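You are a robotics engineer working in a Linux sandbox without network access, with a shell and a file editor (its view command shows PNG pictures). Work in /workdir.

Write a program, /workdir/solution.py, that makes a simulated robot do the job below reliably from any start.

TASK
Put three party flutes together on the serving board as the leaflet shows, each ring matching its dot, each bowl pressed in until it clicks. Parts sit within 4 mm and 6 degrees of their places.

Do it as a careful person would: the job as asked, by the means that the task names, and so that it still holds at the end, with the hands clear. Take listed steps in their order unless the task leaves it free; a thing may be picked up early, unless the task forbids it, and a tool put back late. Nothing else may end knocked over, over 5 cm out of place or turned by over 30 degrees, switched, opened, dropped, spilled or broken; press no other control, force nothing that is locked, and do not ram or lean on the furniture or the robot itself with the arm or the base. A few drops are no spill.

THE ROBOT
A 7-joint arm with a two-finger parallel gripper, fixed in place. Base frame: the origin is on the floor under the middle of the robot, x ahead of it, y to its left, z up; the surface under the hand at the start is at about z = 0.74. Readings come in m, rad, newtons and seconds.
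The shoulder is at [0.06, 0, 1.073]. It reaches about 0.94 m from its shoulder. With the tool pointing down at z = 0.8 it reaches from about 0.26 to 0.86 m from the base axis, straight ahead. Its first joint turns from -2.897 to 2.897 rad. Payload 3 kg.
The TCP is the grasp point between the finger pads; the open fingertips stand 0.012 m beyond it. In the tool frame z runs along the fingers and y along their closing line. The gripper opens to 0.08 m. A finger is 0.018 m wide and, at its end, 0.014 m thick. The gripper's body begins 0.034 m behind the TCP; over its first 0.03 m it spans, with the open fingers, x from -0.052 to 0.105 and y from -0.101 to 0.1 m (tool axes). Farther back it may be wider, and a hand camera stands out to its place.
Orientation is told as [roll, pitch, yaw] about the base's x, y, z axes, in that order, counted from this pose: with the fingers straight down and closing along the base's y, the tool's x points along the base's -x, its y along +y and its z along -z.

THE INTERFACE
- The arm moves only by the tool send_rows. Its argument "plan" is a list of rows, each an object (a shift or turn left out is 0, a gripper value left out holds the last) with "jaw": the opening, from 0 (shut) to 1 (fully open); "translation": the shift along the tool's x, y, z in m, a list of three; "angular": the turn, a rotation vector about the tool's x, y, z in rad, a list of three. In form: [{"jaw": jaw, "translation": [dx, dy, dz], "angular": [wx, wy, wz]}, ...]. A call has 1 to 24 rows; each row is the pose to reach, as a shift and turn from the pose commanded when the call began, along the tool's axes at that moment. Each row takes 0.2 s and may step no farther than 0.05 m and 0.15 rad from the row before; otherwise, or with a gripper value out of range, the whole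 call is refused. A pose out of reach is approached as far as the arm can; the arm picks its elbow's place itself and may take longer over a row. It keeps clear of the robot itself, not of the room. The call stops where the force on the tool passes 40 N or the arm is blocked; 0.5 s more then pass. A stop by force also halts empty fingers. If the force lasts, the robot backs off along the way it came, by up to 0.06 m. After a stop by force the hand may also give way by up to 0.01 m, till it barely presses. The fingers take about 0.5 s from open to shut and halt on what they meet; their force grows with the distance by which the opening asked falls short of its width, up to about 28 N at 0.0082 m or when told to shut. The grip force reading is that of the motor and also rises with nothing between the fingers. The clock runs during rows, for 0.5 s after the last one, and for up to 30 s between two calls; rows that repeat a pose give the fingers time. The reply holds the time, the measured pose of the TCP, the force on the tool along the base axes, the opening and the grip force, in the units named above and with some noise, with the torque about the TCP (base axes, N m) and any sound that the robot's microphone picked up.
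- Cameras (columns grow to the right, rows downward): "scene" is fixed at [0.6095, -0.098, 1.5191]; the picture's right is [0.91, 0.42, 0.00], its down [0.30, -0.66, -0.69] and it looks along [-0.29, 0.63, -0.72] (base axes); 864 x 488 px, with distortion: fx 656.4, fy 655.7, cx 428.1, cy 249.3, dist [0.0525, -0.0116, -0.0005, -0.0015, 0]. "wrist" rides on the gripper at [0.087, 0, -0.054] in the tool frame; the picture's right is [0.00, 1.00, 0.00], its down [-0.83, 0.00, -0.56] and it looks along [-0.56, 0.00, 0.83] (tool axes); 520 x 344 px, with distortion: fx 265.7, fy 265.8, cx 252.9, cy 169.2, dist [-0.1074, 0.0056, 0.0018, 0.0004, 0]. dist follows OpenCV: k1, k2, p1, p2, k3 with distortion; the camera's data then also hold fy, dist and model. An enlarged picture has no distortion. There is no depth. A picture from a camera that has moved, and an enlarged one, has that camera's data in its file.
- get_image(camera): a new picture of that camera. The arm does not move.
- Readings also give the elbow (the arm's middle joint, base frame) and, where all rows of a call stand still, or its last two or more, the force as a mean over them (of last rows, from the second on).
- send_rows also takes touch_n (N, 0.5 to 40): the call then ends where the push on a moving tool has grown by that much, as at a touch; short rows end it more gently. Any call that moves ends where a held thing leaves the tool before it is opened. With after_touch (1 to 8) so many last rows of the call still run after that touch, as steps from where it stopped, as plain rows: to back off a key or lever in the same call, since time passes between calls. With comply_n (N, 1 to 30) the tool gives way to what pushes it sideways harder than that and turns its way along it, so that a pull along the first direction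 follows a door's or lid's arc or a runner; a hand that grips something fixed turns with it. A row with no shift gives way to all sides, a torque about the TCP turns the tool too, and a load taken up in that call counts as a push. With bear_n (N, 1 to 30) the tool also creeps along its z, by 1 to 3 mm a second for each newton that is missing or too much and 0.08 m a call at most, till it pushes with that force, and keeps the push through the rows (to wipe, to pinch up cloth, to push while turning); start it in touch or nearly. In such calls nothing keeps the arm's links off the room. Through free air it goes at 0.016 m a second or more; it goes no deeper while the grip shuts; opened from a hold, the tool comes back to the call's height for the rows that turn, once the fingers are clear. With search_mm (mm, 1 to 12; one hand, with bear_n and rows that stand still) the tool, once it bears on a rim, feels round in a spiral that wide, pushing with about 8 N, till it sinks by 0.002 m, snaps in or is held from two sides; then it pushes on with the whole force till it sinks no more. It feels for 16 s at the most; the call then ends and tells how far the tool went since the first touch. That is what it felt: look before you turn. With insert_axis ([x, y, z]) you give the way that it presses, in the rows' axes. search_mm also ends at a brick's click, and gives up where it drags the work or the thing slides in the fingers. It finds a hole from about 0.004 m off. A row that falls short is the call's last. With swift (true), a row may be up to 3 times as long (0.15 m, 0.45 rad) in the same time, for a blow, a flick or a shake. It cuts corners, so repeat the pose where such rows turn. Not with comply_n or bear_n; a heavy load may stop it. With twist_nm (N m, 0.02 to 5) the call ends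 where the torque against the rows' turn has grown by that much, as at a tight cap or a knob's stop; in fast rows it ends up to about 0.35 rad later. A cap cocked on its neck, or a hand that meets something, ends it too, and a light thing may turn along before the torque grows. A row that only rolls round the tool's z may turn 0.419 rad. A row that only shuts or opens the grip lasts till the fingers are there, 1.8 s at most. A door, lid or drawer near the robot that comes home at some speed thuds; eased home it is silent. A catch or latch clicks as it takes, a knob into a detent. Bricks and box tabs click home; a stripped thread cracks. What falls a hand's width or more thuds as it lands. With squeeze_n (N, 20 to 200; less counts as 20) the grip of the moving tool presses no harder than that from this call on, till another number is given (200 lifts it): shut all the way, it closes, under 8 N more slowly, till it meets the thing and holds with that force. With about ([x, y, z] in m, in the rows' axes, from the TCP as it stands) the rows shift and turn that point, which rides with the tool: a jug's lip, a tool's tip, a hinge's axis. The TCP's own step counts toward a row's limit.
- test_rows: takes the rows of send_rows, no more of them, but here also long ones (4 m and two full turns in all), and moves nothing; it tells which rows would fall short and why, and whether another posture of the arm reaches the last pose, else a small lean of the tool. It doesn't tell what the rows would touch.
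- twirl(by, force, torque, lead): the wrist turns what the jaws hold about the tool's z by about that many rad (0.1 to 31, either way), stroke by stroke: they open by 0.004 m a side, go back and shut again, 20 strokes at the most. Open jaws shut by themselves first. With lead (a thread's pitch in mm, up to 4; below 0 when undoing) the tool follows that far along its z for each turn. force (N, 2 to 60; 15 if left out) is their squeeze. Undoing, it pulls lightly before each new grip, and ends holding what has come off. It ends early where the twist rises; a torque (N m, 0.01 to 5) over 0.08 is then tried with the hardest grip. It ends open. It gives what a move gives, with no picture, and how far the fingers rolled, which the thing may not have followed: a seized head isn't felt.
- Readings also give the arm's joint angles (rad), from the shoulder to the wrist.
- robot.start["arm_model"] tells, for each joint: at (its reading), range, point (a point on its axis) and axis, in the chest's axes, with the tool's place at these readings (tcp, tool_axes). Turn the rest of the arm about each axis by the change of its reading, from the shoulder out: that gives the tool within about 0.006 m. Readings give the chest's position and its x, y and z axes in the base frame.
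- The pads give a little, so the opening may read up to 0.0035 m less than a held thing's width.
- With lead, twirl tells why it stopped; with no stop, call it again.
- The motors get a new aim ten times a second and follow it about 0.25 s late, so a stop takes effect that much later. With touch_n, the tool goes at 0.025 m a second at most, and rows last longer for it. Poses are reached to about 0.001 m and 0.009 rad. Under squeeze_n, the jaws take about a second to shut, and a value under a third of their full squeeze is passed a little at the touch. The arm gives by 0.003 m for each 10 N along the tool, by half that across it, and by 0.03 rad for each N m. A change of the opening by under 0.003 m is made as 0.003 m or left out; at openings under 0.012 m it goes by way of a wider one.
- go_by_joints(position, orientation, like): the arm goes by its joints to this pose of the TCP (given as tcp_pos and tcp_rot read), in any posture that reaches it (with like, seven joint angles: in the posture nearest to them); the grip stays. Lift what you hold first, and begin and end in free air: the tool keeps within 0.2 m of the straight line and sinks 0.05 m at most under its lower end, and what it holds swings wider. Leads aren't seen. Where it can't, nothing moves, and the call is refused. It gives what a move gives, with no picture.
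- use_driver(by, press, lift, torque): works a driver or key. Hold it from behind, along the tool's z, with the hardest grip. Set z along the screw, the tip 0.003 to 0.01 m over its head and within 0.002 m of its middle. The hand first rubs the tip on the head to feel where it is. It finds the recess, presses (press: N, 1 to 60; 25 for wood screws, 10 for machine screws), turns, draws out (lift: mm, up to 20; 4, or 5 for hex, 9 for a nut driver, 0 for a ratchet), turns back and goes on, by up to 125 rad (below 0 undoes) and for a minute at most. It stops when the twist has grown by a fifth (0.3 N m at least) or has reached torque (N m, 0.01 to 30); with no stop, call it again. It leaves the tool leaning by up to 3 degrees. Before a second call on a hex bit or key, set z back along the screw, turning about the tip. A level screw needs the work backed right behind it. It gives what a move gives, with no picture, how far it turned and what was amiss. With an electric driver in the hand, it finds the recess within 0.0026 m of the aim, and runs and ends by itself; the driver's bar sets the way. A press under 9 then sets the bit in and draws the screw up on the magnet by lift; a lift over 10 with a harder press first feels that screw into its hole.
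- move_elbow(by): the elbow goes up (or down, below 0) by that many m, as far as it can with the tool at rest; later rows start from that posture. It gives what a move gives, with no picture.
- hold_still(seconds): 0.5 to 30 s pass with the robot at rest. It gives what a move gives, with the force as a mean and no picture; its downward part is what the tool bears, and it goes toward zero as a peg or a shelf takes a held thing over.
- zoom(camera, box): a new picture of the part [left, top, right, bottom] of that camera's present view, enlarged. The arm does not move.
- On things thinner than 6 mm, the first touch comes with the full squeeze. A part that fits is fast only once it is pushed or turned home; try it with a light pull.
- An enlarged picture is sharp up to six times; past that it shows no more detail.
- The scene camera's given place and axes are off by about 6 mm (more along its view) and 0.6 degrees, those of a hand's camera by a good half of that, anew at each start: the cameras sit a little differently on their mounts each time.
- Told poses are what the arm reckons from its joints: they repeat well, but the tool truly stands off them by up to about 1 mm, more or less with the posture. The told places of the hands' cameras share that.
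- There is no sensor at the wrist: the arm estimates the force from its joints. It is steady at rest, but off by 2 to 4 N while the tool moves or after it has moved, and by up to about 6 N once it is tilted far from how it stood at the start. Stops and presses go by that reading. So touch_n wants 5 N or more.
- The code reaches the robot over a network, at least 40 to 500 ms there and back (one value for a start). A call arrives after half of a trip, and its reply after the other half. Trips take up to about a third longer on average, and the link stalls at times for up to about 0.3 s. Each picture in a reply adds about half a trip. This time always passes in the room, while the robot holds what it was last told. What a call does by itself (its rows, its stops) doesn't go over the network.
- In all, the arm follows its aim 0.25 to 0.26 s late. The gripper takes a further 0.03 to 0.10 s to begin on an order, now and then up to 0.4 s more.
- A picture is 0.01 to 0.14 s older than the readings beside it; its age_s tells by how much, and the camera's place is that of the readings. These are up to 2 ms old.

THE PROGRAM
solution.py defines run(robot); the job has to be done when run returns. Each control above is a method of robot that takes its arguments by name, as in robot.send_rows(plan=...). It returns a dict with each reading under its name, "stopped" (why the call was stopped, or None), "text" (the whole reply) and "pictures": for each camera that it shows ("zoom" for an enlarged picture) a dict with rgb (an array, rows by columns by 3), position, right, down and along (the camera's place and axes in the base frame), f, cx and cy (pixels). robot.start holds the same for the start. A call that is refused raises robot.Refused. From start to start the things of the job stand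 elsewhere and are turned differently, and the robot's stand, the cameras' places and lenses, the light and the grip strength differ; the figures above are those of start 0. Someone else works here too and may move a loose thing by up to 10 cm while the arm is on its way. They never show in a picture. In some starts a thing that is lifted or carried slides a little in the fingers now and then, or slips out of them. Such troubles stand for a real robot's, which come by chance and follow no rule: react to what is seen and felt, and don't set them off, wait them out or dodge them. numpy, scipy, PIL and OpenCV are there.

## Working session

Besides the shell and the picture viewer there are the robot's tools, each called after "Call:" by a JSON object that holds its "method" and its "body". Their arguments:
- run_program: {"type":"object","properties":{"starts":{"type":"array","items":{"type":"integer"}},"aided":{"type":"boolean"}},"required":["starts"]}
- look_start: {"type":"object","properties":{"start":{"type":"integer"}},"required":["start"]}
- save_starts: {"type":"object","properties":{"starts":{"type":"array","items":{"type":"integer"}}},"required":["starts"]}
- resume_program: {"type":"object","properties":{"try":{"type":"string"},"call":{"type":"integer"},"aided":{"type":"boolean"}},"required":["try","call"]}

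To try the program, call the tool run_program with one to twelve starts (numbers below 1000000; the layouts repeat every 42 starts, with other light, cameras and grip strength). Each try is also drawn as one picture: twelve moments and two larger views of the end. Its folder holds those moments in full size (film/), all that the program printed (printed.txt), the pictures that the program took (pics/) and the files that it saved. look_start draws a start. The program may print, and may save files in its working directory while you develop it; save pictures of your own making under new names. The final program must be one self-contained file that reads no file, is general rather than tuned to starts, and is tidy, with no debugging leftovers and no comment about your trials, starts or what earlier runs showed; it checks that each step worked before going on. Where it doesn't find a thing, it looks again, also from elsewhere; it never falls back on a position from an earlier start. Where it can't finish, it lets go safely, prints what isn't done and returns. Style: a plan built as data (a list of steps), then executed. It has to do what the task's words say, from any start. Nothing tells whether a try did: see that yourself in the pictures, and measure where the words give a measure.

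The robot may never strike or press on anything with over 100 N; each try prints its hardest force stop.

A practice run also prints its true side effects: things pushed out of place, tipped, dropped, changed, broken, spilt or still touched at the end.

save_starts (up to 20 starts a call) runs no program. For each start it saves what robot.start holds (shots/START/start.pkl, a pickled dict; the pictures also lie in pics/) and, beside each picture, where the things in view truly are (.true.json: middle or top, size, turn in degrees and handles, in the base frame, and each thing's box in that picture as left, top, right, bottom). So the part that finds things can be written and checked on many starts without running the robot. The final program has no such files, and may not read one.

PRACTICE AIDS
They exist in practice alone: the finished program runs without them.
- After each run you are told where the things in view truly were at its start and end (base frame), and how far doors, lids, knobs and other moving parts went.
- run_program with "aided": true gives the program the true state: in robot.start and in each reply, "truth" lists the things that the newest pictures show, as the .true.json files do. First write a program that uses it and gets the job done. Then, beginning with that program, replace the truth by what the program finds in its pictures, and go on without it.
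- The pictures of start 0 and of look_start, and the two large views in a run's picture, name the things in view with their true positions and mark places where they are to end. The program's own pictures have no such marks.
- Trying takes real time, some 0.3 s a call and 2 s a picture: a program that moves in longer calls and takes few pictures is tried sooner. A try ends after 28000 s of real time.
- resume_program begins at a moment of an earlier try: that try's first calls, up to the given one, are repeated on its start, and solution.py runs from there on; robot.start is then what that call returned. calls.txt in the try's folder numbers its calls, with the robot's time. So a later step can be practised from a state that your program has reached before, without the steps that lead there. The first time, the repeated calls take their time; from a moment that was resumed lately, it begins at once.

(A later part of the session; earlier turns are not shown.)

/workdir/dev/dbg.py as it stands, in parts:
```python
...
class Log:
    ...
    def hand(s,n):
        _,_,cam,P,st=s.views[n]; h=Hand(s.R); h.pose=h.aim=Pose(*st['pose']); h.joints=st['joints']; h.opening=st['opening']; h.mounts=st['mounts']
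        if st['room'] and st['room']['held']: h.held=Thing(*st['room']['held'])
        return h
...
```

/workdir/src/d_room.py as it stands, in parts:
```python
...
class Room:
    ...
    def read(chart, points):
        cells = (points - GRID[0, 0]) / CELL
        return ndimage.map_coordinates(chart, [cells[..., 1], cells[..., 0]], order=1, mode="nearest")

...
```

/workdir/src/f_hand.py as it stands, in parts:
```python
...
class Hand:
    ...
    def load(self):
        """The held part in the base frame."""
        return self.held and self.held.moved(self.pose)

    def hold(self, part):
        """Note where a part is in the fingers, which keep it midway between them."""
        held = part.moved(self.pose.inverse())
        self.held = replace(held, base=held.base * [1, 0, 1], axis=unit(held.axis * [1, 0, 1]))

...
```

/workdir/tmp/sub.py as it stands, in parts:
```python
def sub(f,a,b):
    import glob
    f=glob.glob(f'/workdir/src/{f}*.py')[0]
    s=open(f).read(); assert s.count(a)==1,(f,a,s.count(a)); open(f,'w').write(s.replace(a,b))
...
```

```bash
cd /workdir && cat src/e_plan.py src/f_hand.py
```

```text
# ---------------------------------------------------------------- planning moves

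LOW_LEVELS, HIGH_LEVELS = (0.03, 0.065, 0.12), (0.21, 0.26, 0.33)      # heights of passage over the table
SWERVES = np.stack(np.meshgrid(*[0.02 * np.arange(-12, 13)] * 2, [0.0]), axis=-1)[:, :, 0]


@dataclass
class Option:
    """One way to do something: the pose to arrive at, then those to visit in straight lines."""
    cost: float
    poses: list
    part: Thing = None
    grip: Thing = None


@dataclass
class Route:
    """Up, across and down. The crossing is a list of poses or, where the posture changes, of joint angles."""
    option: Option
    rise: list
    crossing: list
    by_joints: bool
    descent: list


def sight(point, yaw, elevation, distance):
    """The pose from which the wrist camera looks at a point."""
    axes = turn(yaw * UP) @ FINGERS_DOWN @ turn([0, elevation + LENS_SLANT - np.pi / 2, 0])
    along = axes @ [-np.sin(LENS_SLANT), 0, np.cos(LENS_SLANT)]
    return Pose(point - distance * along - axes @ LENS, axes)


def holding(grip, thing, axes):
    """The pose, turned least from the given axes, in which a thing held as grip stands where thing does."""
    axes = least_turn(axes @ grip.axis, thing.axis) @ axes
    return Pose(thing.base - axes @ grip.base, axes)


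def all_round(grip, thing, count):
    axes = least_turn(grip.axis, thing.axis)
    return [holding(grip, thing, turn(spin * thing.axis) @ axes) for spin in full_circle(count)]


def through(poses):
    return [pose for a, b in zip(poses, poses[1:]) for pose in a.line_to(b, 0.03)]


def blend(start, end, step):
    """Evenly spaced postures that lead from one to another."""
    return list(np.linspace(start, end, int(np.abs((end - start) / step).max()) + 2)[1:])


def crowding(gaps):
    return np.exp(-gaps / 0.008).sum() if gaps.min() > 0 else np.inf


class Planner:
    """Chooses among options from one posture of the arm, and finds the way there."""

    def __init__(self, arm, room, joints, opening, held):
        self.arm, self.room, self.joints, self.opening, self.held = arm, room, joints, opening, held
        self.sideroom = room.sideroom()

    def gaps(self, path, held=None):
        rows = []
        for joints in path:
            hand = hand_balls(self.arm.tool(joints), self.opening, held)
            links = self.arm.balls(joints) + [0, 0, 0, 0.008]
            rows.append(np.r_[self.room.gaps(np.vstack([hand, links])), self.arm.own_gap(joints, hand)])
        return np.min(rows, axis=0)

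    def strain(self, joints):
        """How awkward postures are, and how far from the present one."""
        return (3 * np.exp(-self.arm.leeway(joints) / 0.15).sum(-1) + 0.2 * joints[..., 2] ** 2
                + np.minimum(joints[..., 1] + 0.3, 0) ** 2 + 0.08 * np.linalg.norm(joints - self.joints, axis=-1))

    def cost_of(self, joints, poses):
        """What it costs to go from a posture straight through poses; infinite if that fails."""
        steps = through([self.arm.tool(joints)] + poses)
        path = self.arm.follow(joints, steps)
        return crowding(self.gaps(path)) + self.strain(np.array(path)).max() if len(path) == len(steps) else np.inf

    def ranked(self, options):
        """Options with a posture for each, the cheapest first; each is worked out only as far as needed."""
        ticket = itertools.count()
        queue = [(option.cost, next(ticket), "hand", option, None) for option in options]
        heapq.heapify(queue)
        while queue:
            cost, _, stage, option, joints = heapq.heappop(queue)
            if cost == np.inf:
                return
            if stage == "hand":
                gaps = np.min([self.room.gaps(hand_balls(pose, self.opening)) for pose in option.poses], axis=0)
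                heapq.heappush(queue, (cost + crowding(gaps), next(ticket), "posture", option, None))
            elif stage == "posture":
                postures, taken = self.arm.postures(option.poses[0]), []
                for joints in postures[np.argsort(self.strain(postures))]:
                    if len(taken) < 5 and all(np.abs(joints - other).max() > 0.35 for other in taken):
                        taken.append(joints)
                        heapq.heappush(queue, (cost + self.strain(joints), next(ticket), "arm", option, joints))
            elif stage == "arm":
                total = option.cost + self.cost_of(joints, option.poses)
                heapq.heappush(queue, (total, next(ticket), "ready", option, joints))
            else:
                yield cost, option, joints

    def lowest(self, pose):
        balls = hand_balls(pose, self.opening, self.held)
        return (balls[:, 2] - balls[:, 3]).min() - self.room.table

    def climb(self, joints, level):
        """The postures on the way straight up till nothing of the hand is below a level."""
        pose = self.arm.tool(joints)
        rise = level - self.lowest(pose)
        return [joints] + (self.arm.follow(joints, pose.line_to(pose.shifted(rise * UP), 0.03)) if rise > 0 else [])

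    def tolls(self, joints, lift):
        """For each swerve of a posture, how bad it is to be there: near things, out of reach or off the table."""
        pose, forearm = self.arm.tool(joints).shifted(lift), self.arm.balls(joints)[-9:] + np.r_[lift, 0]
        balls = np.vstack([hand_balls(pose, self.opening, self.held)[::-5], forearm])
        gaps = self.sideroom(balls, SWERVES).min(-1)
        stretch = np.linalg.norm(forearm[3, :3] + SWERVES - self.arm.points[0], axis=-1)
        brink = self.room.read(self.room.to_brink, pose.place + SWERVES) if self.held else np.inf
        return (40 * np.exp(-gaps.clip(0) / 0.01) + 200 * (np.abs(stretch - 0.51) - 0.17).clip(0)
                + 3 * np.exp(-brink / 0.05) + np.linalg.norm(SWERVES, axis=-1))

    def passage(self, start, end):
        """Poses on an even slope from one posture to another that swerve round things, and postures near them."""
        sweep = [start] * 9 + blend(start, end, np.repeat([0.035, 0.07], [4, 3])) + [end] * 8
        poses = [self.arm.tool(joints) for joints in sweep]
        lows = np.array([self.lowest(pose) for pose in poses])
        lifts = np.outer(np.linspace(lows[0], lows[-1], len(lows)) - lows, UP)
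        stepping = 0.15 * np.hypot(*np.mgrid[-1:2, -1:2])
        totals = [np.where(SWERVES.any(-1), 1e9, 0)]
        for joints, lift in zip(sweep[1:-1], lifts[1:-1]):
            cheapest = ndimage.grey_erosion(totals[-1], structure=-stepping, mode="nearest")
            totals.append(cheapest + self.tolls(joints, lift))
        swerves = [np.zeros(3)]
        for total in totals[::-1]:
            steps = np.linalg.norm(SWERVES - swerves[-1], axis=-1) / 0.02
            swerves.append(SWERVES.reshape(-1, 3)[np.where(steps < 1.5, total + 0.15 * steps, np.inf).argmin()])
        swerves = ndimage.uniform_filter1d(np.array(swerves[::-1]), 3, axis=0)
        poses = [pose.shifted(shift) for pose, shift in zip(poses, (lifts + swerves)[:-1])] + poses[-1:]
        kept = [len(poses) - 1]
        for index in range(len(poses) - 2, -1, -1):
            if len(poses[index].line_to(poses[kept[0]], 0.012 if self.held else 0.025, 0.08)) > 1:
                kept.insert(0, index)
        return [poses[index] for index in kept], [sweep[index] for index in kept]

    def route(self, option, goal, level, dearest):
        """The way to an option at a level: in rows if they end in a fair posture, else by joints to the goal."""
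        arm = self.arm
        rise, top = self.climb(self.joints, level), self.climb(goal, level)[-1]
        poses, postures = self.passage(rise[-1], top)
        descent = poses[-1].line_to(option.poses[0], 0.03)
        at_ends = self.gaps([rise[-1], top], self.held)
        for by_joints, margin in ((False, 0.012), (True, 0.02)):
            if by_joints:
                stops = [arm.follow(joints, [pose]) for joints, pose in zip(postures, poses)][::-4][::-1]
                if not all(stops):
                    continue
                crossing = [joints for joints, in stops]
                path = [joints for a, b in zip(rise[-1:] + crossing, crossing) for joints in blend(a, b, 0.06)]
            else:
                crossing, path = poses, arm.follow(rise[-1], poses)
                if len(path) < len(poses):
                    continue
            down = arm.follow(path[-1], descent)
            if (np.all(self.gaps(path, self.held) > np.clip(at_ends - 0.004, 0.002, margin))
                    and len(down) == len(descent) and self.gaps(down, self.held).min() > 0
                    and option.cost + self.cost_of(down[-1], option.poses) < dearest):
                return Route(option, [arm.tool(joints) for joints in rise[1:]], crossing, by_joints, descent)
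        return None

    def best(self, options, shunned):
        """The route to the best option. A load is carried low; the empty hand passes over everything."""
        tried = list(shunned)
        for cost, option, goal in self.ranked(options):
            if len(tried) > len(shunned) + 15:
                break
            if all(np.abs(goal - other).max() > 0.3 for other in tried):
                tried.append(goal)
                for level in LOW_LEVELS + HIGH_LEVELS if self.held else HIGH_LEVELS:
                    route = self.route(option, goal, level, cost + 0.6)
                    if route:
                        return route
        return None


# ---------------------------------------------------------------- working the robot

TOUCH, KNOCK, HARDEST_PRESS = 7, 14, 32


class Hand:
    """Moves the robot and keeps track of its pose, of what it holds and of what it hears."""

    def __init__(self, robot):
        self.robot, self.arm = robot, Arm(robot.start)
        self.mounts = {"wrist": np.zeros(6), "scene": np.zeros(6)}
        self.held = None                   # the held part in the tool frame
        self.sounds = []
        self.take(robot.start)
        self.aim = self.pose

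    def take(self, reply):
        self.pose = Pose(np.array(reply["tcp_pos"]),
                         Rotation.from_euler("xyz", reply["tcp_rot"]).as_matrix() @ FINGERS_DOWN)
        self.joints, self.force = np.array(reply["joint angles"]), np.array(reply["ft_force"])
        self.opening = reply["grip_width"]
        if reply.get("heard"):
            self.sounds.append(str(reply["heard"]))

    @property
    def load(self):
        """The held part in the base frame."""
        return self.held and self.held.moved(self.pose)

    def hold(self, part):
        """Note where a part is in the fingers, which keep it midway between them."""
        held = part.moved(self.pose.inverse())
        self.held = replace(held, base=held.base * [1, 0, 1], axis=unit(held.axis * [1, 0, 1]))

    def view_of(self, picture, camera):
        view = View(picture, self.mounts[camera])
        boxes = [self.pose.out(list(itertools.product(*box))) for box in hand_boxes(self.opening)]
        wrist = np.column_stack([self.pose.out(WRIST[:, :3]), WRIST[:, 3]])
        column = [np.r_[self.arm.points[0] - drop * UP, 0.11] for drop in (0, 0.1, 0.2, 0.3)]
        view.hide(boxes, np.vstack([wrist, self.arm.balls(self.joints), column]))
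        return view

    def look(self, camera="wrist", box=None):
        if box is None:
            return self.view_of(self.robot.get_image(camera=camera)["pictures"][camera], camera)
        return self.view_of(self.robot.zoom(camera=camera, box=box)["pictures"]["zoom"], camera)

    def send(self, poses, opening=None, **settings):
        """Go through poses; tell whether the last one was reached without a stop."""
        poses = [pose for a, b in zip([self.aim] + poses, poses) for pose in a.line_to(b, 0.048, 0.145)]
        jaw = {} if opening is None else {"jaw": float(np.clip(opening / OPEN, 0, 1))}
        for first in range(0, len(poses), 24):
            batch = poses[first:first + 24]
            rows = [{"translation": self.aim.into(pose.place).tolist(),
                     "angular": turn_vector(self.aim.axes.T @ pose.axes).tolist(), **jaw} for pose in batch]
            if not self.arrive(self.robot.send_rows(plan=rows, **settings), batch[-1]):
                return False
        return True

    def arrive(self, reply, goal):
        self.take(reply)
        reached = not reply["stopped"] and "out of reach" not in reply["text"]
        self.aim = goal if reached else self.pose
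        if self.held and (self.opening < 0.004 or "left the tool" in str(reply["stopped"])):
            kind, self.held = self.held.kind, None
            raise Setback(f"the {kind} left the fingers")
        return reached

    def go(self, poses, opening=None, **settings):
        if not self.send(poses, opening, **settings):
            self.wait()
            raise Setback("the arm was stopped on its way")

    def creep(self, poses):
        """Go slowly, and come back a little from anything that is met."""
        start = self.aim
        if not self.send(poses, touch_n=KNOCK):
            self.send(self.aim.line_to(start, 0.01)[:1])
            raise Setback("the hand met something on its way")

    def wait(self):
        self.send([self.aim] * 2)

    def swing(self, path):
        """Go by joints through postures that lie close together; tell whether each was reached."""
        for joints in path:
            goal = self.arm.tool(joints)
            with warnings.catch_warnings():
                warnings.simplefilter("ignore")        # a level tool's roll and yaw are one and the same
                angles = Rotation.from_matrix(goal.axes @ FINGERS_DOWN).as_euler("xyz")
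            try:
                reached = self.arrive(self.robot.go_by_joints(
                    position=goal.place.tolist(), orientation=angles.tolist(), like=joints.tolist()), goal)
            except self.robot.Refused:
                reached = self.send([goal])
            if not reached or np.abs(self.arm.balls(self.joints) - self.arm.balls(joints)).max() > 0.06:
                self.wait()
                return False
        return True

    def shift(self, by, stride=0.03, **settings):
        return self.send(self.aim.line_to(self.aim.shifted(by), stride), **settings)

    def settle(self, goal, lead=np.zeros(3), within=0.0004):
        """Go to a nearby pose and work off what is left, judged at a point given in the tool frame."""
        for attempt in range(4):
            spin = goal.axes @ self.pose.axes.T if attempt == 0 else np.eye(3)
            now, wanted = self.pose.out(lead), goal.out(lead)
            if attempt and np.linalg.norm(wanted - now) < within:
                return
            self.creep(self.aim.line_to(Pose(wanted + spin @ (self.aim.place - now), spin @ self.aim.axes), 0.02))

    def grip(self, opening):
        self.send([self.aim], opening)

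    def release(self, by=0.016):
        self.held = None
        self.grip(self.opening + by)
```

```bash
cd /workdir && sed -n 1,330p src/g_job.py
```

```text
# ---------------------------------------------------------------- the job

SIDE_GRIP_HEIGHT = 0.057                   # leaves the hand clear of the table both ways up
PECKS = 0.001 * np.array([(0, 0), (2.5, 0), (-2.5, 0), (1.2, 2.2), (-1.2, -2.2), (1.2, -2.2), (-1.2, 2.2),
                          (5, 0), (-5, 0)])        # where to feel for a hole: ahead and aside
TRIES = 8


def grip_on(part, height, lean):
    """The part in the tool frame, with this height of its axis between the pads."""
    axis = np.array([np.sin(lean), 0, -np.cos(lean)])
    return replace(part, base=0.002 * UP - height * axis, axis=axis)


def grips(part, makeshift):
    """The ways to hold a part, each with its cost. A makeshift grip only serves to put a bowl elsewhere."""
    leans = (0, 0.25, -0.25, 0.5, -0.45, 0.8, 1.05)
    if part.kind == "foot":
        return [(abs(lean), grip_on(part, 0.023, lean)) for lean in leans]
    if part.kind == "ring":
        return [(abs(lean), grip_on(part, 0.002 + 0.01 * np.cos(lean) + 0.009 * abs(np.sin(lean)), lean))
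                for lean in leans]
    if not makeshift:
        return [(0.0, grip_on(part, SIDE_GRIP_HEIGHT, np.pi / 2))]
    if part.standing:
        return [(abs(lean), grip_on(part, 0.138, lean)) for lean in leans]
    return [(abs(lean), grip_on(part, height, np.pi / 2 + lean))
            for height in (0.03, 0.07, 0.118) for lean in (0, 0.4, -0.4, 0.7, -0.7)]


def opening_for(grip):
    by_stem = grip.kind == "foot" or np.linalg.norm(grip.base) > 0.1
    return 0.04 if by_stem else 0.05 if grip.kind == "ring" else OPEN


def sideways(grip):
    return grip.kind == "bowl" and grip.axis[0] > 0.95 and abs(grip.base[0] + SIDE_GRIP_HEIGHT) < 0.025


def stand_off(pose, grip):
    """The pose before a grasp from which the wrist camera shows the whole part."""
    return pose.shifted(pose.axes @ [0.025 if sideways(grip) else 0, 0, -0.055])


def visit(grip, pose, hover):
    """The poses for setting a part down: over its seat, nearly in it, and away from it."""
    level = sideways(grip)
    away = [pose.shifted(rise * UP - 0.06 * pose.axes[:, 2]) for rise in ((0.01, 0.1) if level else (0,))]
    return [pose.shifted((hover + 0.012) * UP), pose.shifted((0.002 if level else 0) * UP)] + away


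class Job:
    """The steps of the job."""

    def __init__(self, robot):
        self.hand = Hand(robot)
        pictures = robot.start["pictures"]
        scene = self.hand.view_of(pictures["scene"], "scene") if "scene" in pictures else self.hand.look("scene")
        self.room = Room(scene)
        board = find_board(scene, self.room.table + Board.SIZE[2])
        if board:
            self.room.centre = (self.room.centre + board.frame.place) / 2
        self.clicked = set()
        self.lost = []                     # sorts of which the last search left some missing
        self.shunned = []                  # postures that the arm failed to reach
        self.inspected = None              # what stood on the board when it was last looked over
        self.board_known = False

    # ---- getting about

    def planner(self, opening):
        return Planner(self.hand.arm, self.room, self.hand.joints, opening, self.hand.held)

    def plan(self, options, opening=None):
        opening = self.hand.opening + 0.016 if self.hand.held else opening or OPEN
        return self.planner(opening).best(options, self.shunned)

    def cross(self, route):
        self.hand.go(route.rise)
        if not route.by_joints:
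            self.hand.go(route.crossing, None if self.hand.held else OPEN)
        elif not self.hand.swing(route.crossing):
            self.shunned = self.shunned[-2:] + self.hand.arm.follow(route.crossing[-1], route.descent)[-1:]
            raise Setback("the arm did not reach its posture")

    def descend(self, route, opening=None):
        """Come down at the end of a route, slowly where the hand is low, and come to rest."""
        hand = self.hand
        high = [pose for pose in route.descent
                if hand_balls(pose, hand.opening, hand.held)[:, 2].min() > self.room.table + 0.06]
        hand.go(high + (high[-1:] or [hand.aim]), opening)
        hand.creep(route.descent[len(high):])

    def look_at(self, point, aside=0.0, elevation=1.25, distance=0.4):
        """A wrist picture of a point from about this direction, or None where the arm finds no such place."""
        options = [Option(abs(yaw) + 2 * abs(tilt) + 5 * abs(step),
                          [sight(point, bearing(point) + aside + yaw, elevation + tilt, distance + step)])
                   for yaw in (0, -0.3, 0.3, -0.7, 0.7) for tilt in (0, -0.2, 0.2, -0.4)
                   for step in (0, -0.05, 0.05, 0.1, 0.17)]
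        route = self.plan(options)
        if route is None:
            return None
        self.cross(route)
        self.descend(route, None if self.hand.held else OPEN)
        return self.hand.look()

    # ---- finding things

    def sweep(self):
        """Wrist pictures of the table: the middle of the work first, then farther out and from other sides."""
        middle = bearing(self.room.centre)
        side = 1 if bearing(self.hand.pose.place) > middle else -1
        for angle, reach, aside in ((0.5, 0.66, 0), (0, 0.66, 0), (-0.5, 0.66, 0), (-0.3, 0.75, -0.8),
                                    (-0.3, 0.75, 0.8), (0.3, 0.75, 0.8), (0.3, 0.75, -0.8),
                                    (0.95, 0.7, 0), (0, 0.45, 0), (-0.95, 0.7, 0)):
            view = self.look_at(reach * heading(middle + side * angle) + self.room.table * UP, aside, 1.3, 0.5)
            if view:
                yield view

    def survey(self):
        """Find the board and the parts, map the free table and put the cameras' told places right."""
        room, views = self.room, []
        for view in self.sweep():
            views.append(view)
            room.board = room.board or find_board(view, room.table + Board.SIZE[2])
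            room.observe(view)
            room.chart(view)
            if len(views) >= 3 and room.board and not room.missing(None):
                break
        if not room.board:
            raise Setback("the serving board was not found")
        room.measure_room()
        self.calibrate_wrist()
        self.calibrate_scene()
        self.board_known = True
        for view in views:
            view.remount(self.hand.mounts["wrist"])
            room.observe(view)
        room.observe(self.hand.look("scene"), fixed=True)
        for view in views:
            room.chart(view)
        room.measure_room()

    def calibrate_wrist(self):
        """Fit the wrist camera's mount, the board and the table's height to views of the dots from all round."""
        room, views, boards = self.room, [], []
        for aside, elevation, distance in ((-1.3, 1.1, 0.36), (0, 0.95, 0.2), (1.4, 1.35, 0.22), (2.8, 1.0, 0.22)):
            view = self.look_at(room.board.frame.place, aside, elevation, distance)
            board = view and find_board(view, room.table + Board.SIZE[2])
            if view:
                room.observe(view)
                room.chart(view)
            if board:
                if boards and np.linalg.norm(board.frame.place - boards[-1].frame.place) > 0.025:
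                    room.board = board
                    raise Setback("the board moved")
                room.board = board
                views.append(view)
                boards.append(board)
        if len(views) < 2:
            raise Setback("the board's dots were not seen from enough sides")

        def build(values):
            self.hand.mounts["wrist"] = values[:6] * [0.004, 0.004, 0.007, 0.007, 0.007, 0.01]
            for view in views:
                view.remount(self.hand.mounts["wrist"])
            return boards[0].nudged(values[6:9] * [0.01, 0.01, 0.001], 0.1 * values[9])

        board = build(adjust(views, lambda values: build(values).dots, 10, (0.02, 0.01, 0.004, 0.002)))
        if np.mean([view.support(dot) for view in views for dot in board.dots]) < 0.75:
            self.hand.mounts["wrist"] = np.zeros(6)
            raise Setback("the views of the board do not agree")
        room.board, room.table = board, board.frame.place[2] - Board.SIZE[2]

    def calibrate_scene(self):
        """Turn the scene camera's told axes so that it shows the things where the wrist camera found them."""
        room, view = self.room, self.hand.look("scene")
        margin, votes = 24, 0
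        for colour in TINTS:
            expected = view.cover([thing for thing in room.loose + room.board.dots if thing.colour == colour])
            seen = np.pad(view.mask(colour), margin).astype(np.float32)
            votes = votes + cv2.matchTemplate(seen, expected.astype(np.float32), cv2.TM_CCORR) / (expected.sum() + 50)
        right, down = (np.array(cv2.minMaxLoc(votes)[3]) - margin) / view.focal
        rough = self.hand.mounts["scene"] + [0, 0, 0, down, -right, 0]

        def build(values):
            self.hand.mounts["scene"] = rough + values * 0.003
            view.remount(self.hand.mounts["scene"])
            return room.loose + room.board.dots

        build(adjust([view], build, 6, (0.006, 0.003)))

    def inspect_board(self):
        """Look at the board from above: where it lies now, and whether all that was put on it still is."""
        room = self.room
        near = (self.look_at(room.board.frame.place, aside, 1.3, 0.36) for aside in (0, 0.9, -0.9))
        for view in itertools.chain(filter(None, near), self.sweep()):
            board = fit_board([view], room.board)
            if sorted(view.support(dot) for dot in board.dots)[1] < 0.6:
                board = find_board(view, room.table + Board.SIZE[2])
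            if not board:
                continue
            far = np.linalg.norm(board.frame.place - room.board.frame.place) > 0.12
            room.board = board
            if far:
                return self.inspect_board()
            for step in itertools.product(("bowl", "ring", "foot"), COLOURS):
                verdict = self.sits(view, step)
                if verdict is not None:
                    room.seated = room.seated | {step} if verdict else room.seated - {step}
            self.clicked &= room.seated
            room.observe(view, self.hand.load)
            room.measure_room()
            self.board_known, self.inspected = True, set(room.seated)
            return
        raise Setback("the serving board was not found")

    def sits(self, view, step):
        """True where a view shows a part in its place, False where it shows the place empty, else None."""
        seat = self.room.board.seat(*step)
        before = [thing for thing in self.room.seats + self.room.loose + [self.hand.load]
                  if thing and view.depth(thing.middle) < view.depth(seat.middle) - 0.002]
        whole = view.cover([seat])
        shown = (whole & ~view.hidden & ~view.cover(before, 0.001)) > 0
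        if not shown.sum() > 0.3 * whole.sum() > 20:
            return None
        if view.mask(seat.colour)[shown].mean() < 0.15:
            return False
        seen = fit([view], seat, STANDING) if seat.kind == "ring" else match(view, seat, SEATED)[0]
        return True if seen.agrees_with(seat) and view.support(seen) > 0.3 else None

    def examine(self, sort, place):
        """Find a part that may lie anyhow near a place, from two sides."""
        room, views, rays = self.room, [], []
        known = room.loose + room.seats + room.board.dots
        for aside in (0.9, -0.9, 0.0):
            view = self.look_at(place, aside, 1.05, 0.3) if len(views) < 2 else None
            pixels = list(room.suspects(view, sort, known)) if view else []
            if pixels:
                views.append(view)
                rays.append(unit(view.rays(min(pixels, key=lambda p: np.linalg.norm(p - view.project(place))))))
        if len(views) < 2:
            return None
        across = [np.eye(3) - np.outer(ray, ray) for ray in rays]
        middle = np.linalg.lstsq(sum(across), sum(a @ view.camera.place for a, view in zip(across, views)), rcond=None)[0]
        axes = [UP, -UP] + [np.cos(rise) * heading(angle) + np.sin(rise) * UP
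                            for rise in (-0.6, 0, 0.5, 1.0) for angle in full_circle(20)]
        guesses = [Thing(*sort, middle - SHAPES[sort[0]].waist * axis, axis) for axis in axes]

        def overlap(thing):
            return sum((2.0 * view.mask(thing.colour)[view.cover([thing]) > view.hidden] - 1).sum() for view in views)

        def support(thing):
            return np.mean([view.support(thing) for view in views])

        thing = max((fit(views, guess, ANYHOW, reaches=(0.02, 0.01, 0.005, 0.002))
                     for guess in sorted(guesses, key=overlap)[-6:]), key=support)
        if thing.kind == "ring" and thing.axis[2] < 0:
            thing = replace(thing, base=thing.at(thing.shape.length), axis=-thing.axis)
        resting = room.at_rest(thing)
        resting = fit(views, resting, STANDING if resting.standing else LYING)
        if support(resting) > support(thing) - 0.12 and room.board.distance(np.vstack(resting.surface(16))).min() > -0.002:
            thing = resting
        lowest = np.vstack(thing.surface(16))[:, 2].min() - room.table
        return thing if support(thing) > 0.45 and -0.008 < lowest < 0.05 else None

    def search(self, sorts):
        """Look for missing parts: first around the hand, then all over the table."""
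        room, tried = self.room, []
        below = np.r_[self.hand.pose.place[:2], room.table]
        for view in itertools.chain(filter(None, [self.look_at(below, 0, 1.3, 0.45)]), self.sweep()):
            room.observe(view)
            for sort in sorts:
                pixels = room.suspects(view, sort, room.loose + room.seats + room.board.dots)
                for place in [view.on_level(pixel, room.table + 0.02) for pixel in pixels]:
                    fresh = all(other != sort or np.linalg.norm(place - spot) > 0.04 for other, spot in tried)
                    if fresh and sort in room.missing(None):
                        tried.append((sort, place))
                        thing = self.examine(sort, place)
                        if thing:
                            room.enter(thing)
            if not set(sorts) & set(room.missing(None)):
                break
        else:
            room.mistaken.clear()
        room.measure_room()

    def watch(self, wrist=True):
        """Take note of anything that has been moved; tell whether there is."""
        room, scene = self.room, self.hand.look("scene")
        changed = room.observe(scene, self.hand.load, fixed=True)
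        if room.gone(scene, room.board.dots, fixed=True):
            room.in_scene -= set(room.board.dots)
            self.board_known = False
            raise Setback("the board seems to have moved")
        if wrist:
            changed |= room.observe(self.hand.look(), self.hand.load)
        return changed

    # ---- picking up and putting down

    def fitness(self, grip, seat):
        """What it will cost to put a part that is held like this onto its seat."""
        planner = Planner(self.hand.arm, self.room, self.hand.joints, opening_for(grip) - 0.005, grip)
        options = [Option(0.0, visit(grip, pose, 0.02)) for pose in all_round(grip, seat, 16)]
        return next((min(cost, 6) for cost, _, _ in planner.ranked(options)), 6)

    def pick(self, parts, ways):
        """Take up the handiest of these parts in one of these ways; tell whether any could be got at."""
        hand, room = self.hand, self.room
        options = [Option(cost + 0.4 * (1 + pose.axes[2, 2]), [stand_off(pose, grip), pose], part, grip)
                   for part in parts for cost, grip in ways
                   for pose in all_round(grip, part, 48 if sideways(grip) else 24)]
        opening = max(opening_for(grip) for _, grip in ways)
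        route = self.plan(options, opening)
        if route is None:
            return False
        part, grip = route.option.part, route.option.grip
        self.cross(route)
        if self.watch():
            raise Setback("something has been moved")
        self.descend(route, opening)
        view = hand.look()
        seen = fit([view], part, STANDING if part.axis[2] == 1 else LYING)
        room.remember(seen)
        if view.support(seen) < 0.5:
            room.forget(seen)
            if (view.presence(part) or 0) > 0.5:
                room.mistaken.append(part)
            raise Setback(f"the {part.kind} is not as it was seen")
```

```bash
cd /workdir && sed -n 330,600p src/g_job.py; cat mk.sh tmp/s.sh tmp/tr.sh; cat dev/rec.py
```

```text
            raise Setback(f"the {part.kind} is not as it was seen")
        if np.linalg.norm(seen.middle - part.middle) > 0.008:
            raise Setback(f"the {part.kind} is not where it was seen")
        part, _ = match(view, seen, NEARBY)
        goal = holding(grip, part, route.option.poses[-1].axes)
        hand.creep(hand.aim.line_to(goal.shifted(0.002 * UP), 0.02))
        hand.settle(goal, within=0.0007)
        hand.grip(0.0)
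        room.forget(seen)
        if hand.opening < 0.006:
            raise Setback(f"the fingers missed the {part.kind}")
        hand.hold(part)
        return True

    def fetch(self, seat):
        """Take up a part for this seat, first one that has strayed onto the board."""
        room = self.room
        if room.missing(None) not in ([], self.lost) or not room.parts(seat.sort):
            seated = set(room.seated)
            self.search(room.missing(None))
            self.lost = room.missing(None)
            if room.seated != seated:
                raise Setback("a part has turned up in its place")
        parts = room.parts(seat.sort)
        parts = [part for part in parts if room.board.distance(part.base) < 0.005 or not part.standing] or parts
        if not parts:
            self.board_known = False
            raise Setback(f"no {seat.colour} {seat.kind} was found")
        ways = grips(seat, makeshift=False)
        if self.pick(parts, [(cost + (len(ways) > 1 and self.fitness(grip, seat)), grip) for cost, grip in ways]):
            return
        for bowl in sorted(room.parts(("bowl", "pink")),
                           key=lambda bowl: min(np.linalg.norm(bowl.base - part.base) for part in parts)):
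            for _, ways in itertools.groupby(grips(bowl, makeshift=True), lambda way: opening_for(way[1])):
                if self.pick([bowl], list(ways)):
                    self.put_aside()
                    raise Setback(f"a bowl had to be moved to get at the {seat.kind}")
        for part in parts:
            room.forget(part)
        room.mistaken += parts
        raise Setback(f"the {seat.kind} cannot be got at")

    def check_grip(self):
        """See how the part sits in the fingers now: it may have slid along, or even swung round."""
        hand = self.hand
        view, load, across = hand.look(), hand.load, hand.pose.axes[:, 1]
        frame = Pose(hand.pose.place, np.column_stack([np.cross(across, load.axis), across, load.axis]))
        (slid, fair), (swung, better) = (match(view, load, freedom, frame) for freedom in (SLID[load.kind], SWUNG))
        hand.hold(swung if better > 1.18 * fair else slid)

    def carry(self, seats, hover):
        """Bring the held part over the handiest of these seats, given with their costs; return that seat."""
        hand = self.hand
        for _ in range(3):
            route = self.plan([Option(cost, visit(hand.held, pose, hover), seat) for cost, seat in seats
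                               for pose in all_round(hand.held, seat, 16 if cost else 48)])
            if route is None:
                return None
            self.cross(route)
            if self.watch(wrist=False):
                continue
            self.descend(route)
            self.check_grip()
            if self.line_up(route.option.part, hover):
                return route.option.part
        return None

    def line_up(self, seat, hover):
        """Hold the part exactly over a nearby seat; tell whether there is room to set it down there."""
        hand = self.hand
        pose = holding(hand.held, seat, hand.pose.axes)
        if self.planner(hand.opening + 0.016).cost_of(hand.joints, visit(hand.held, pose, hover)) == np.inf:
            return False
        hand.settle(pose.shifted(hover * UP), hand.held.at(seat.shape.length if seat.axis[2] < -0.9 else 0))
        return True

    def lower(self, seat, beyond):
        """Lower the held part onto its seat till it touches; return how far above the seat it ends."""
        hand = self.hand
        hand.shift((seat.base[2] - hand.load.base[2] - beyond) * UP, 0.003, touch_n=TOUCH)
        return hand.load.base[2] - seat.base[2]

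    def let_go(self):
        """Open the fingers and draw back to where the wrist camera shows the part."""
        hand = self.hand
        level = sideways(hand.held)
        hand.release()
        hand.shift(-0.06 * hand.pose.axes[:, 2] + (0.01 if level else 0) * UP, 0.02)

    def put_aside(self):
        """Put the held part on a free spot: upright, else lying or at a slant from which it falls upright."""
        hand, room, seats = self.hand, self.room, []
        slants = (np.pi / 2,) if hand.held.kind == "bowl" else (0.4, 0.8)
        leanings = [(0, 0)] + list(itertools.product(slants, full_circle(8)))
        for (rank, spot), (slant, angle) in itertools.product(enumerate(room.free_spots(hand.pose.place)), leanings):
            seat = replace(hand.held, base=spot, axis=turn(slant * heading(angle)) @ UP)
            shift = np.r_[(spot - seat.middle)[:2], room.table - np.vstack(seat.surface(24))[:, 2].min()]
            seats.append((0.2 * rank + 5 * slant, replace(seat, base=spot + shift)))
        seat = self.carry(seats, 0.006)
        if not seat:
            raise Setback(f"there is no place to put the {hand.held.kind} down")
        self.lower(seat, 0.012)
        self.let_go()
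        room.remember(room.at_rest(seat))

    # ---- assembling

    def insert(self, step):
        """Put the held part into its place, and try again close by where it lands on an edge."""
        hand, (kind, _) = self.hand, step
        seat = self.room.board.seat(*step)
        depth = {"foot": Board.RECESS_DEPTH, "ring": SHAPES["foot"].length - RING_REST, "bowl": PIN_LENGTH}[kind]
        hover = depth + 0.005
        for count, (ahead, aside) in enumerate(PECKS if self.carry([(0, seat)], hover) else ()):
            across = hand.pose.axes[:, 1]
            target = replace(seat, base=seat.base + ahead * np.cross(across, UP) + aside * across)
            if count and not self.line_up(target, hover):
                continue
            hand.sounds.clear()
            if self.lower(seat, 0.0 if kind == "ring" else 0.001) > min(0.5 * depth, 0.006):
                hand.shift(0.006 * UP)
            elif kind != "bowl" or self.press_in(step):
                return
            else:
                hand.shift(hover * UP)
                break
        self.put_aside()
        self.board_known = False
        raise Setback(f"the {kind} did not go into its place")

    def press(self, step, travel):
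        """Push down in small steps till a click is heard, then ease off; return the greatest force."""
        hand = self.hand
        floor, forces = hand.pose.place[2] - travel, [hand.force[2]]
        while not hand.sounds and forces[-1] < HARDEST_PRESS and hand.pose.place[2] > floor and len(forces) < 15:
            hand.shift(-0.0015 * UP)
            forces.append(hand.force[2])
        if any(word in sound for sound in hand.sounds for word in ("snap", "click")):
            self.clicked.add(step)
        hand.shift(max(hand.pose.place[2] - hand.aim.place[2], 0) * UP)
        return max(forces)

    def press_in(self, step):
        """Press the held bowl in; tell whether it clicked, or at least stands in the foot and may be let go."""
        hand, seat = self.hand, self.room.board.seat(*step)
        force = self.press(step, hand.load.base[2] - seat.base[2] + 0.002)
        if step in self.clicked:
            return True
        self.check_grip()
        aside = hand.load.at(seat.shape.length) - seat.at(seat.shape.length)
        return force > KNOCK and np.linalg.norm(aside[:2]) < 0.006

    def fit_part(self, kind, colour):
        """Put a foot, a ring or a bowl in its place at the dot of this colour."""
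        hand, room, step = self.hand, self.room, (kind, colour)
        seat = room.board.seat(*step)
        if hand.held and (hand.held.sort != seat.sort or kind == "bowl" and not sideways(hand.held)):
            self.put_aside()
        if not hand.held:
            self.fetch(seat)
        self.insert(step)
        room.seated.add(step)
        self.let_go()
        if not self.sits(hand.look(), step):
            room.seated.discard(step)
            self.board_known = False
            raise Setback(f"the {kind} was not seen in its place")

    def press_home(self, colour):
        """Press a bowl that has not clicked yet by its rim, from above."""
        hand, room, step = self.hand, self.room, ("bowl", colour)
        rim = room.board.seat(*step).base
        opening = 2 * SHAPES["bowl"].radius - 0.017
        route = self.plan([Option(0.0, [Pose(rim + 0.024 * UP, turn(yaw * UP) @ FINGERS_DOWN)])
                           for yaw in full_circle(24)], opening)
        if route is None:
            raise Setback("the bowl's rim cannot be got at")
        self.cross(route)
        self.descend(route, opening)
        hand.settle(route.option.poses[0])
        hand.sounds.clear()
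        hand.shift(-0.016 * UP, 0.002, touch_n=TOUCH)
        self.press(step, 0.008)
        hand.shift(0.04 * UP)
        if step not in self.clicked:
            self.board_known = False
            raise Setback("the bowl did not click")

    def stand_clear(self):
        """Put down what is still held and lift the hand clear of everything."""
        hand = self.hand
        if hand.held:
            try:
                self.put_aside()
            except Setback:
                if hand.held:
                    hand.shift((self.room.table - hand.pose.place[2]) * UP, 0.005, touch_n=TOUCH)
                    hand.release()
        rise = self.planner(hand.opening).climb(hand.joints, HIGH_LEVELS[1])
        hand.send([hand.arm.tool(joints) for joints in rise[1:]])


@dataclass(frozen=True)
class Step:
    """A line of the plan: what to do, how to tell that it is done, and the flute that it belongs to."""
    name: str
    do: Callable
    done: Callable
    flute: str = None


def build_plan(job):
    room = job.room
    first, _, last = (np.linalg.norm(dot.base[:2]) for dot in room.board.dots)
    order = room.board.colours[::1 if first > last else -1]        # from the far end to the near one
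    plan = [Step("look the board over", job.inspect_board, lambda: job.board_known)]
    for kind, colour in itertools.product(("foot", "ring", "bowl"), order):
        step = (kind, colour)
        plan.append(Step(f"put the {kind} at the {colour} dot", partial(job.fit_part, *step),
                         lambda step=step: step in room.seated, colour))
        if kind == "bowl":
            plan.append(Step(f"press the bowl at the {colour} dot till it clicks", partial(job.press_home, colour),
                             lambda step=step: step in job.clicked, colour))
    return plan + [Step("look the flutes over", job.inspect_board, lambda: job.inspected == room.seated)]


def execute(job, plan):
    """Always work on the first step that is not done; return those that are left."""
    setbacks = Counter()
    while True:
        left = [step for step in plan if not step.done()]
        hopeless = {step.flute for step in left if setbacks[step] >= TRIES}
        step = next((step for step in left if step.flute not in hopeless), None)
        if step is None or None in hopeless:
            return left
        try:
            step.do()
        except (Setback, job.hand.robot.Refused) as reason:
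            setbacks[step] += 1
            print(f"{step.name}: {reason}")


def run(robot):
    job = Job(robot)
    left = execute(job, [Step("find the board and the parts", job.survey, lambda: job.board_known)])
    if not left:
        left = execute(job, build_plan(job))
    job.stand_clear()
    print("Not done: " + "; ".join(step.name for step in left) if left else "The three flutes are put together.")
#!/bin/bash
cd /workdir
if [ "$1" = final ]; then cat src/*.py > solution.py; else cat src/*.py dev/rec.py $@ > solution.py; fi
python3 -c "import ast;ast.parse(open('/workdir/solution.py').read())" && python3 -c "exec(open('/workdir/solution.py').read())" && echo built
#!/bin/bash
# short report of runs
for d in /workdir/runs/$1*; do echo "== $(basename $d): $(tail -2 $d/trace.txt | cut -c1-150 | tr '\n' ' ')"; awk '/^   #/{n=$1} /^[a-zA-Z]/ && !/^END|^The three|^Not done/{print "    " n " " $0} /REFUSED|passed its limit|press_home|put_aside|heard=[a-z]/ && !/heard=snap/{print $0}' $d/trace.txt | cut -c1-200 | head -${2:-12}; done
#!/bin/bash
# trace lines of a run between two call numbers
awk -v a=$2 -v b=$3 '{ if (match($1,/^#[0-9]+(-[0-9]+)?/)) { split(substr($1,2),p,"-"); n=(p[2]=="")?p[1]:p[2] } if (n+0>=a && n+0<=b) print }' /workdir/runs/$1/trace.txt | grep -v "watch() -> False" | sed 's/stopped in row/row/; s/the force on the tool changed by as much as was asked.*got/TOUCH/; s/^ *//' | cut -c1-${4:-190}


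# ================= development recorder (never part of the final program)
import pickle as _pk, time as _time, traceback as _tb
np.set_printoptions(precision=4, suppress=True, linewidth=200)
_TR = open("trace.txt", "w"); _print = print
def print(*a, **k):
    _print(*a, **k, file=_TR); _TR.flush()
    if not str(a[0]).startswith("  "): _print("#%d" % _S["n"], *a, **k)
_LOG = []; _S = {"n": 0, "clock": 0, "job": None, "truth": None}
class _Robot:
    def __init__(self, robot):
        self._r = robot; self.start = robot.start; self.Refused = robot.Refused
        _LOG.append(("start", {k: v for k, v in robot.start.items() if k != "pictures"}))
    def __getattr__(self, name):
        f = getattr(self._r, name)
        def call(**kw):
            _S["n"] += 1
            try:
                r = f(**kw)
            except self.Refused as e:
                print("   REFUSED", name, e); raise
            _S["clock"] = r.get("clock", _S["clock"])
            if r.get("truth"): _S["truth"] = r["truth"]
            if r.get("stopped") or r.get("heard"):
                print("      #%d stop=%s heard=%s F=%s" % (_S["n"], r.get("stopped"), r.get("heard"), r.get("ft_force")))
            _LOG.append(("call", _S["n"], name, {k: v for k, v in kw.items() if k != "plan"}, {k: v for k, v in r.items() if k != "pictures"}))
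            return r
        return call
def _fmt(a):
    if isinstance(a, Thing): return "%s/%s@%s^%s" % (a.kind, a.colour, a.base.round(4), a.axis.round(3))
    if isinstance(a, list) and a and isinstance(a[0], Thing): return "[%d %s]" % (len(a), a[0].kind)
    if isinstance(a, list) and a and isinstance(a[0], tuple) and isinstance(a[0][1], Thing): return "[%d %s]" % (len(a), a[0][1].kind)
    if isinstance(a, list) and len(a) > 4: return "[%d]" % len(a)
    if isinstance(a, Route): return "Route(joints=%s n=%d rise=%d z=%s)" % (a.by_joints, len(a.crossing), len(a.rise), a.option.poses[0].axes[:, 2].round(2))
    if isinstance(a, View): return "view"
    if isinstance(a, float): return "%.4f" % a
    return str(a)
def _wrap(cls, name, after=None):
    f = getattr(cls, name)
    def g(self, *a, **k):
        t = _time.process_time(); n = _S["n"]
        try:
            r = f(self, *a, **k)
        except Setback:
            print("   #%d-%d t=%.0f %s(%s) RAISED" % (n, _S["n"], _S["clock"], name, ", ".join(map(_fmt, a)))); raise
        print("   #%d-%d t=%.0f cpu=%.1f %s(%s) -> %s %s" % (n, _S["n"], _S["clock"], _time.process_time() - t, name, ", ".join(map(_fmt, a)), _fmt(r), after(self) if after else ""))
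        return r
    setattr(cls, name, g)
def _plain(t): return t and (t.kind, t.colour, t.base.copy(), t.axis.copy())
def _state():
    j = _S["job"]
    if j is None or not hasattr(j, "room"): return None
    r = j.room
    return dict(loose=[_plain(t) for t in r.loose], held=_plain(j.hand.held), seated=set(r.seated), table=r.table,
                board=r.board and (r.board.frame.place, r.board.frame.axes, r.board.colours), centre=r.centre, bare=np.packbits(r.bare))
_view_of = Hand.view_of
def _rec_view(self, picture, camera):
    P = dict(picture); P["rgb"] = cv2.imencode(".png", np.asarray(P["rgb"], np.uint8))[1]
    _LOG.append(("view", _S["n"], camera, P, dict(pose=(self.pose.place, self.pose.axes), joints=self.joints, opening=self.opening,
                 mounts={k: v.copy() for k, v in self.mounts.items()}, room=_state(), truth=_S["truth"])))
    return _view_of(self, picture, camera)
Hand.view_of = _rec_view
_init = Job.__init__
def _job_init(self, robot): _S["job"] = self; _init(self, robot)
Job.__init__ = _job_init
_loose = lambda j: "\n" + "\n".join("        " + _fmt(t) for t in j.room.loose)
_brd = lambda j: "board %s %.2f %s" % (j.room.board.frame.place, np.degrees(bearing(j.room.board.frame.axes[:, 0])), j.room.board.colours)
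for _n, _a in dict(survey=_loose, calibrate_wrist=lambda j: "%s %s" % (j.hand.mounts["wrist"], _brd(j)), calibrate_scene=lambda j: j.hand.mounts["scene"],
                   inspect_board=_brd, examine=None, sits=None, search=_loose, plan=None, watch=None, pick=lambda j: "w=%.4f q=%s" % (j.hand.opening, j.hand.joints.round(2)),
                   check_grip=lambda j: _fmt(j.hand.held), carry=lambda j: "q=%s" % j.hand.joints.round(2), lower=lambda j: j.hand.force, press=lambda j: j.hand.force,
                   put_aside=None, fit_part=None, press_home=None, stand_clear=None).items():
    if hasattr(Job, _n): _wrap(Job, _n, _a)
_run = run
def run(robot):
    try:
        _run(_Robot(robot))
    except Exception:
        print(_tb.format_exc())
    print("END calls=%d clock=%.0f cpu=%.0f" % (_S["n"], _S["clock"], _time.process_time()))
    _pk.dump(_LOG, open("log.pkl", "wb"))
```

```bash
cd /workdir && cat tmp/t10.py; cat tmp/sub.py; ls runs | tail -20
```

```text
exec(open('dev/data.py').read())
from multiprocessing import Pool
cv2.setNumThreads(1)
SL=0.006;SZ=0.001;TI=0;CR=4000
exec(sys.argv[2] if len(sys.argv)>2 else '')
def job(run):
    L=Log(run); out=[]; rng=np.random.default_rng(1)
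    for a,b in picks(L) if not TI else ():
        h=L.hand(b); est=h.load; tr=true_near(L,a,est.kind,est.at(est.shape.length/2))
        if not tr or tr[1]%180 or tr[0][2]>0.82: continue
        est=replace(est,axis=UP,base=np.r_[est.base[:2],L.views[a][4]['room']['table']]); v=L.view(a)
        m,s=match(v,fit([v],est,STANDING),NEARBY,Pose(est.middle,np.eye(3))); 
        out.append(('pre',est.kind,run,a,((m.at(m.shape.length/2)-tr[0])@h.pose.axes*1000).round(1),round(s,2),1))
    for n in inhand(L):
        h=L.hand(n); est=h.load; tr=true_near(L,n,est.kind,est.at(est.shape.length/2))
        if not tr or tr[1]%180>1: continue
        if est.kind=='bowl' and L.calls[n+1][3].get('box')!=[128,0,378,200]: continue
        if est.kind!='bowl' and n in dict(picks(L)).values(): continue
        true=replace(est,base=tr[0]-est.axis*est.shape.length/2)
        A=np.column_stack([np.cross(h.pose.axes[:,1],est.axis),h.pose.axes[:,1],est.axis]); F=Pose(h.pose.place,A)
        R=turn(A[:,1]*rng.uniform(-TI,TI))
        est=replace(true,base=true.base+A@[rng.normal()*SZ,0,rng.uniform(-SL,SL)]).moved(Pose(F.place-R@F.place,R)); v=L.view(n)
        t=time.process_time(); (m,s),(m2,s2)=match(v,est,SLID[est.kind],F),match(v,est,SWUNG,F,CR)
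        if s2>1.15*s: m=m2
        e=m.shape.length if m.kind=='bowl' else 0
        out.append(('held',est.kind,run,n,((m.at(e)-true.at(e))@A*1000).round(1),round(max(s,s2),2),round(s2/s,2),time.process_time()-t))
    return out
with Pool(2) as p: R=sum(p.map(job,RUNS15),[])
for key in sorted({r[:2] for r in R}):
    S=[r for r in R if r[:2]==key]; E=np.array([r[4] for r in S])
    print(key,len(S),'mean',E.mean(0).round(2),'std',E.std(0).round(2),'max',np.abs(E).max(0),'score',np.percentile([r[5] for r in S],[0,50,100]),'ratio',np.percentile([r[6] for r in S],[0,50,90,100]),S[0][7:])
    if sys.argv[1] in key:
        for run in RUNS15: print('    ',run,*['%.1f(%.2f)'%(r[4][0],r[6]) for r in S if r[2]==run])
def sub(f,a,b):
    import glob
    f=glob.glob(f'/workdir/src/{f}*.py')[0]
    s=open(f).read(); assert s.count(a)==1,(f,a,s.count(a)); open(f,'w').write(s.replace(a,b))
def between(f,a,z,b):
    import glob
    f=glob.glob(f'/workdir/src/{f}*.py')[0]
    s=open(f).read(); assert s.count(a)==1,(f,a,s.count(a)); i=s.index(a); j=s.index(z,i+1); open(f,'w').write(s[:i]+b+s[j:])
011_start12
011_start2
011_start30
011_start6
011_start7
011_start9
012_start5
013_start5
014_start16
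014_start2
014_start27
014_start30
014_start33
014_start7
015_start11
015_start19
015_start27
015_start3
015_start30
015_start33
```

```bash
cd /workdir && python3 - <<'E'
exec(open('tmp/sub.py').read())
sub('g_',"        hand.hold(swung if better > 1.18 * fair else slid)","        hand.hold(swung if better > (1.18 if load.kind == \"bowl\" else 1.4) * fair else slid)")
E
./mk.sh; rm -f trace.txt; grep -n "1.18" src/g_job.py
```

```text
built
378:        hand.hold(swung if better > (1.18 if load.kind == "bowl" else 1.4) * fair else slid)
```

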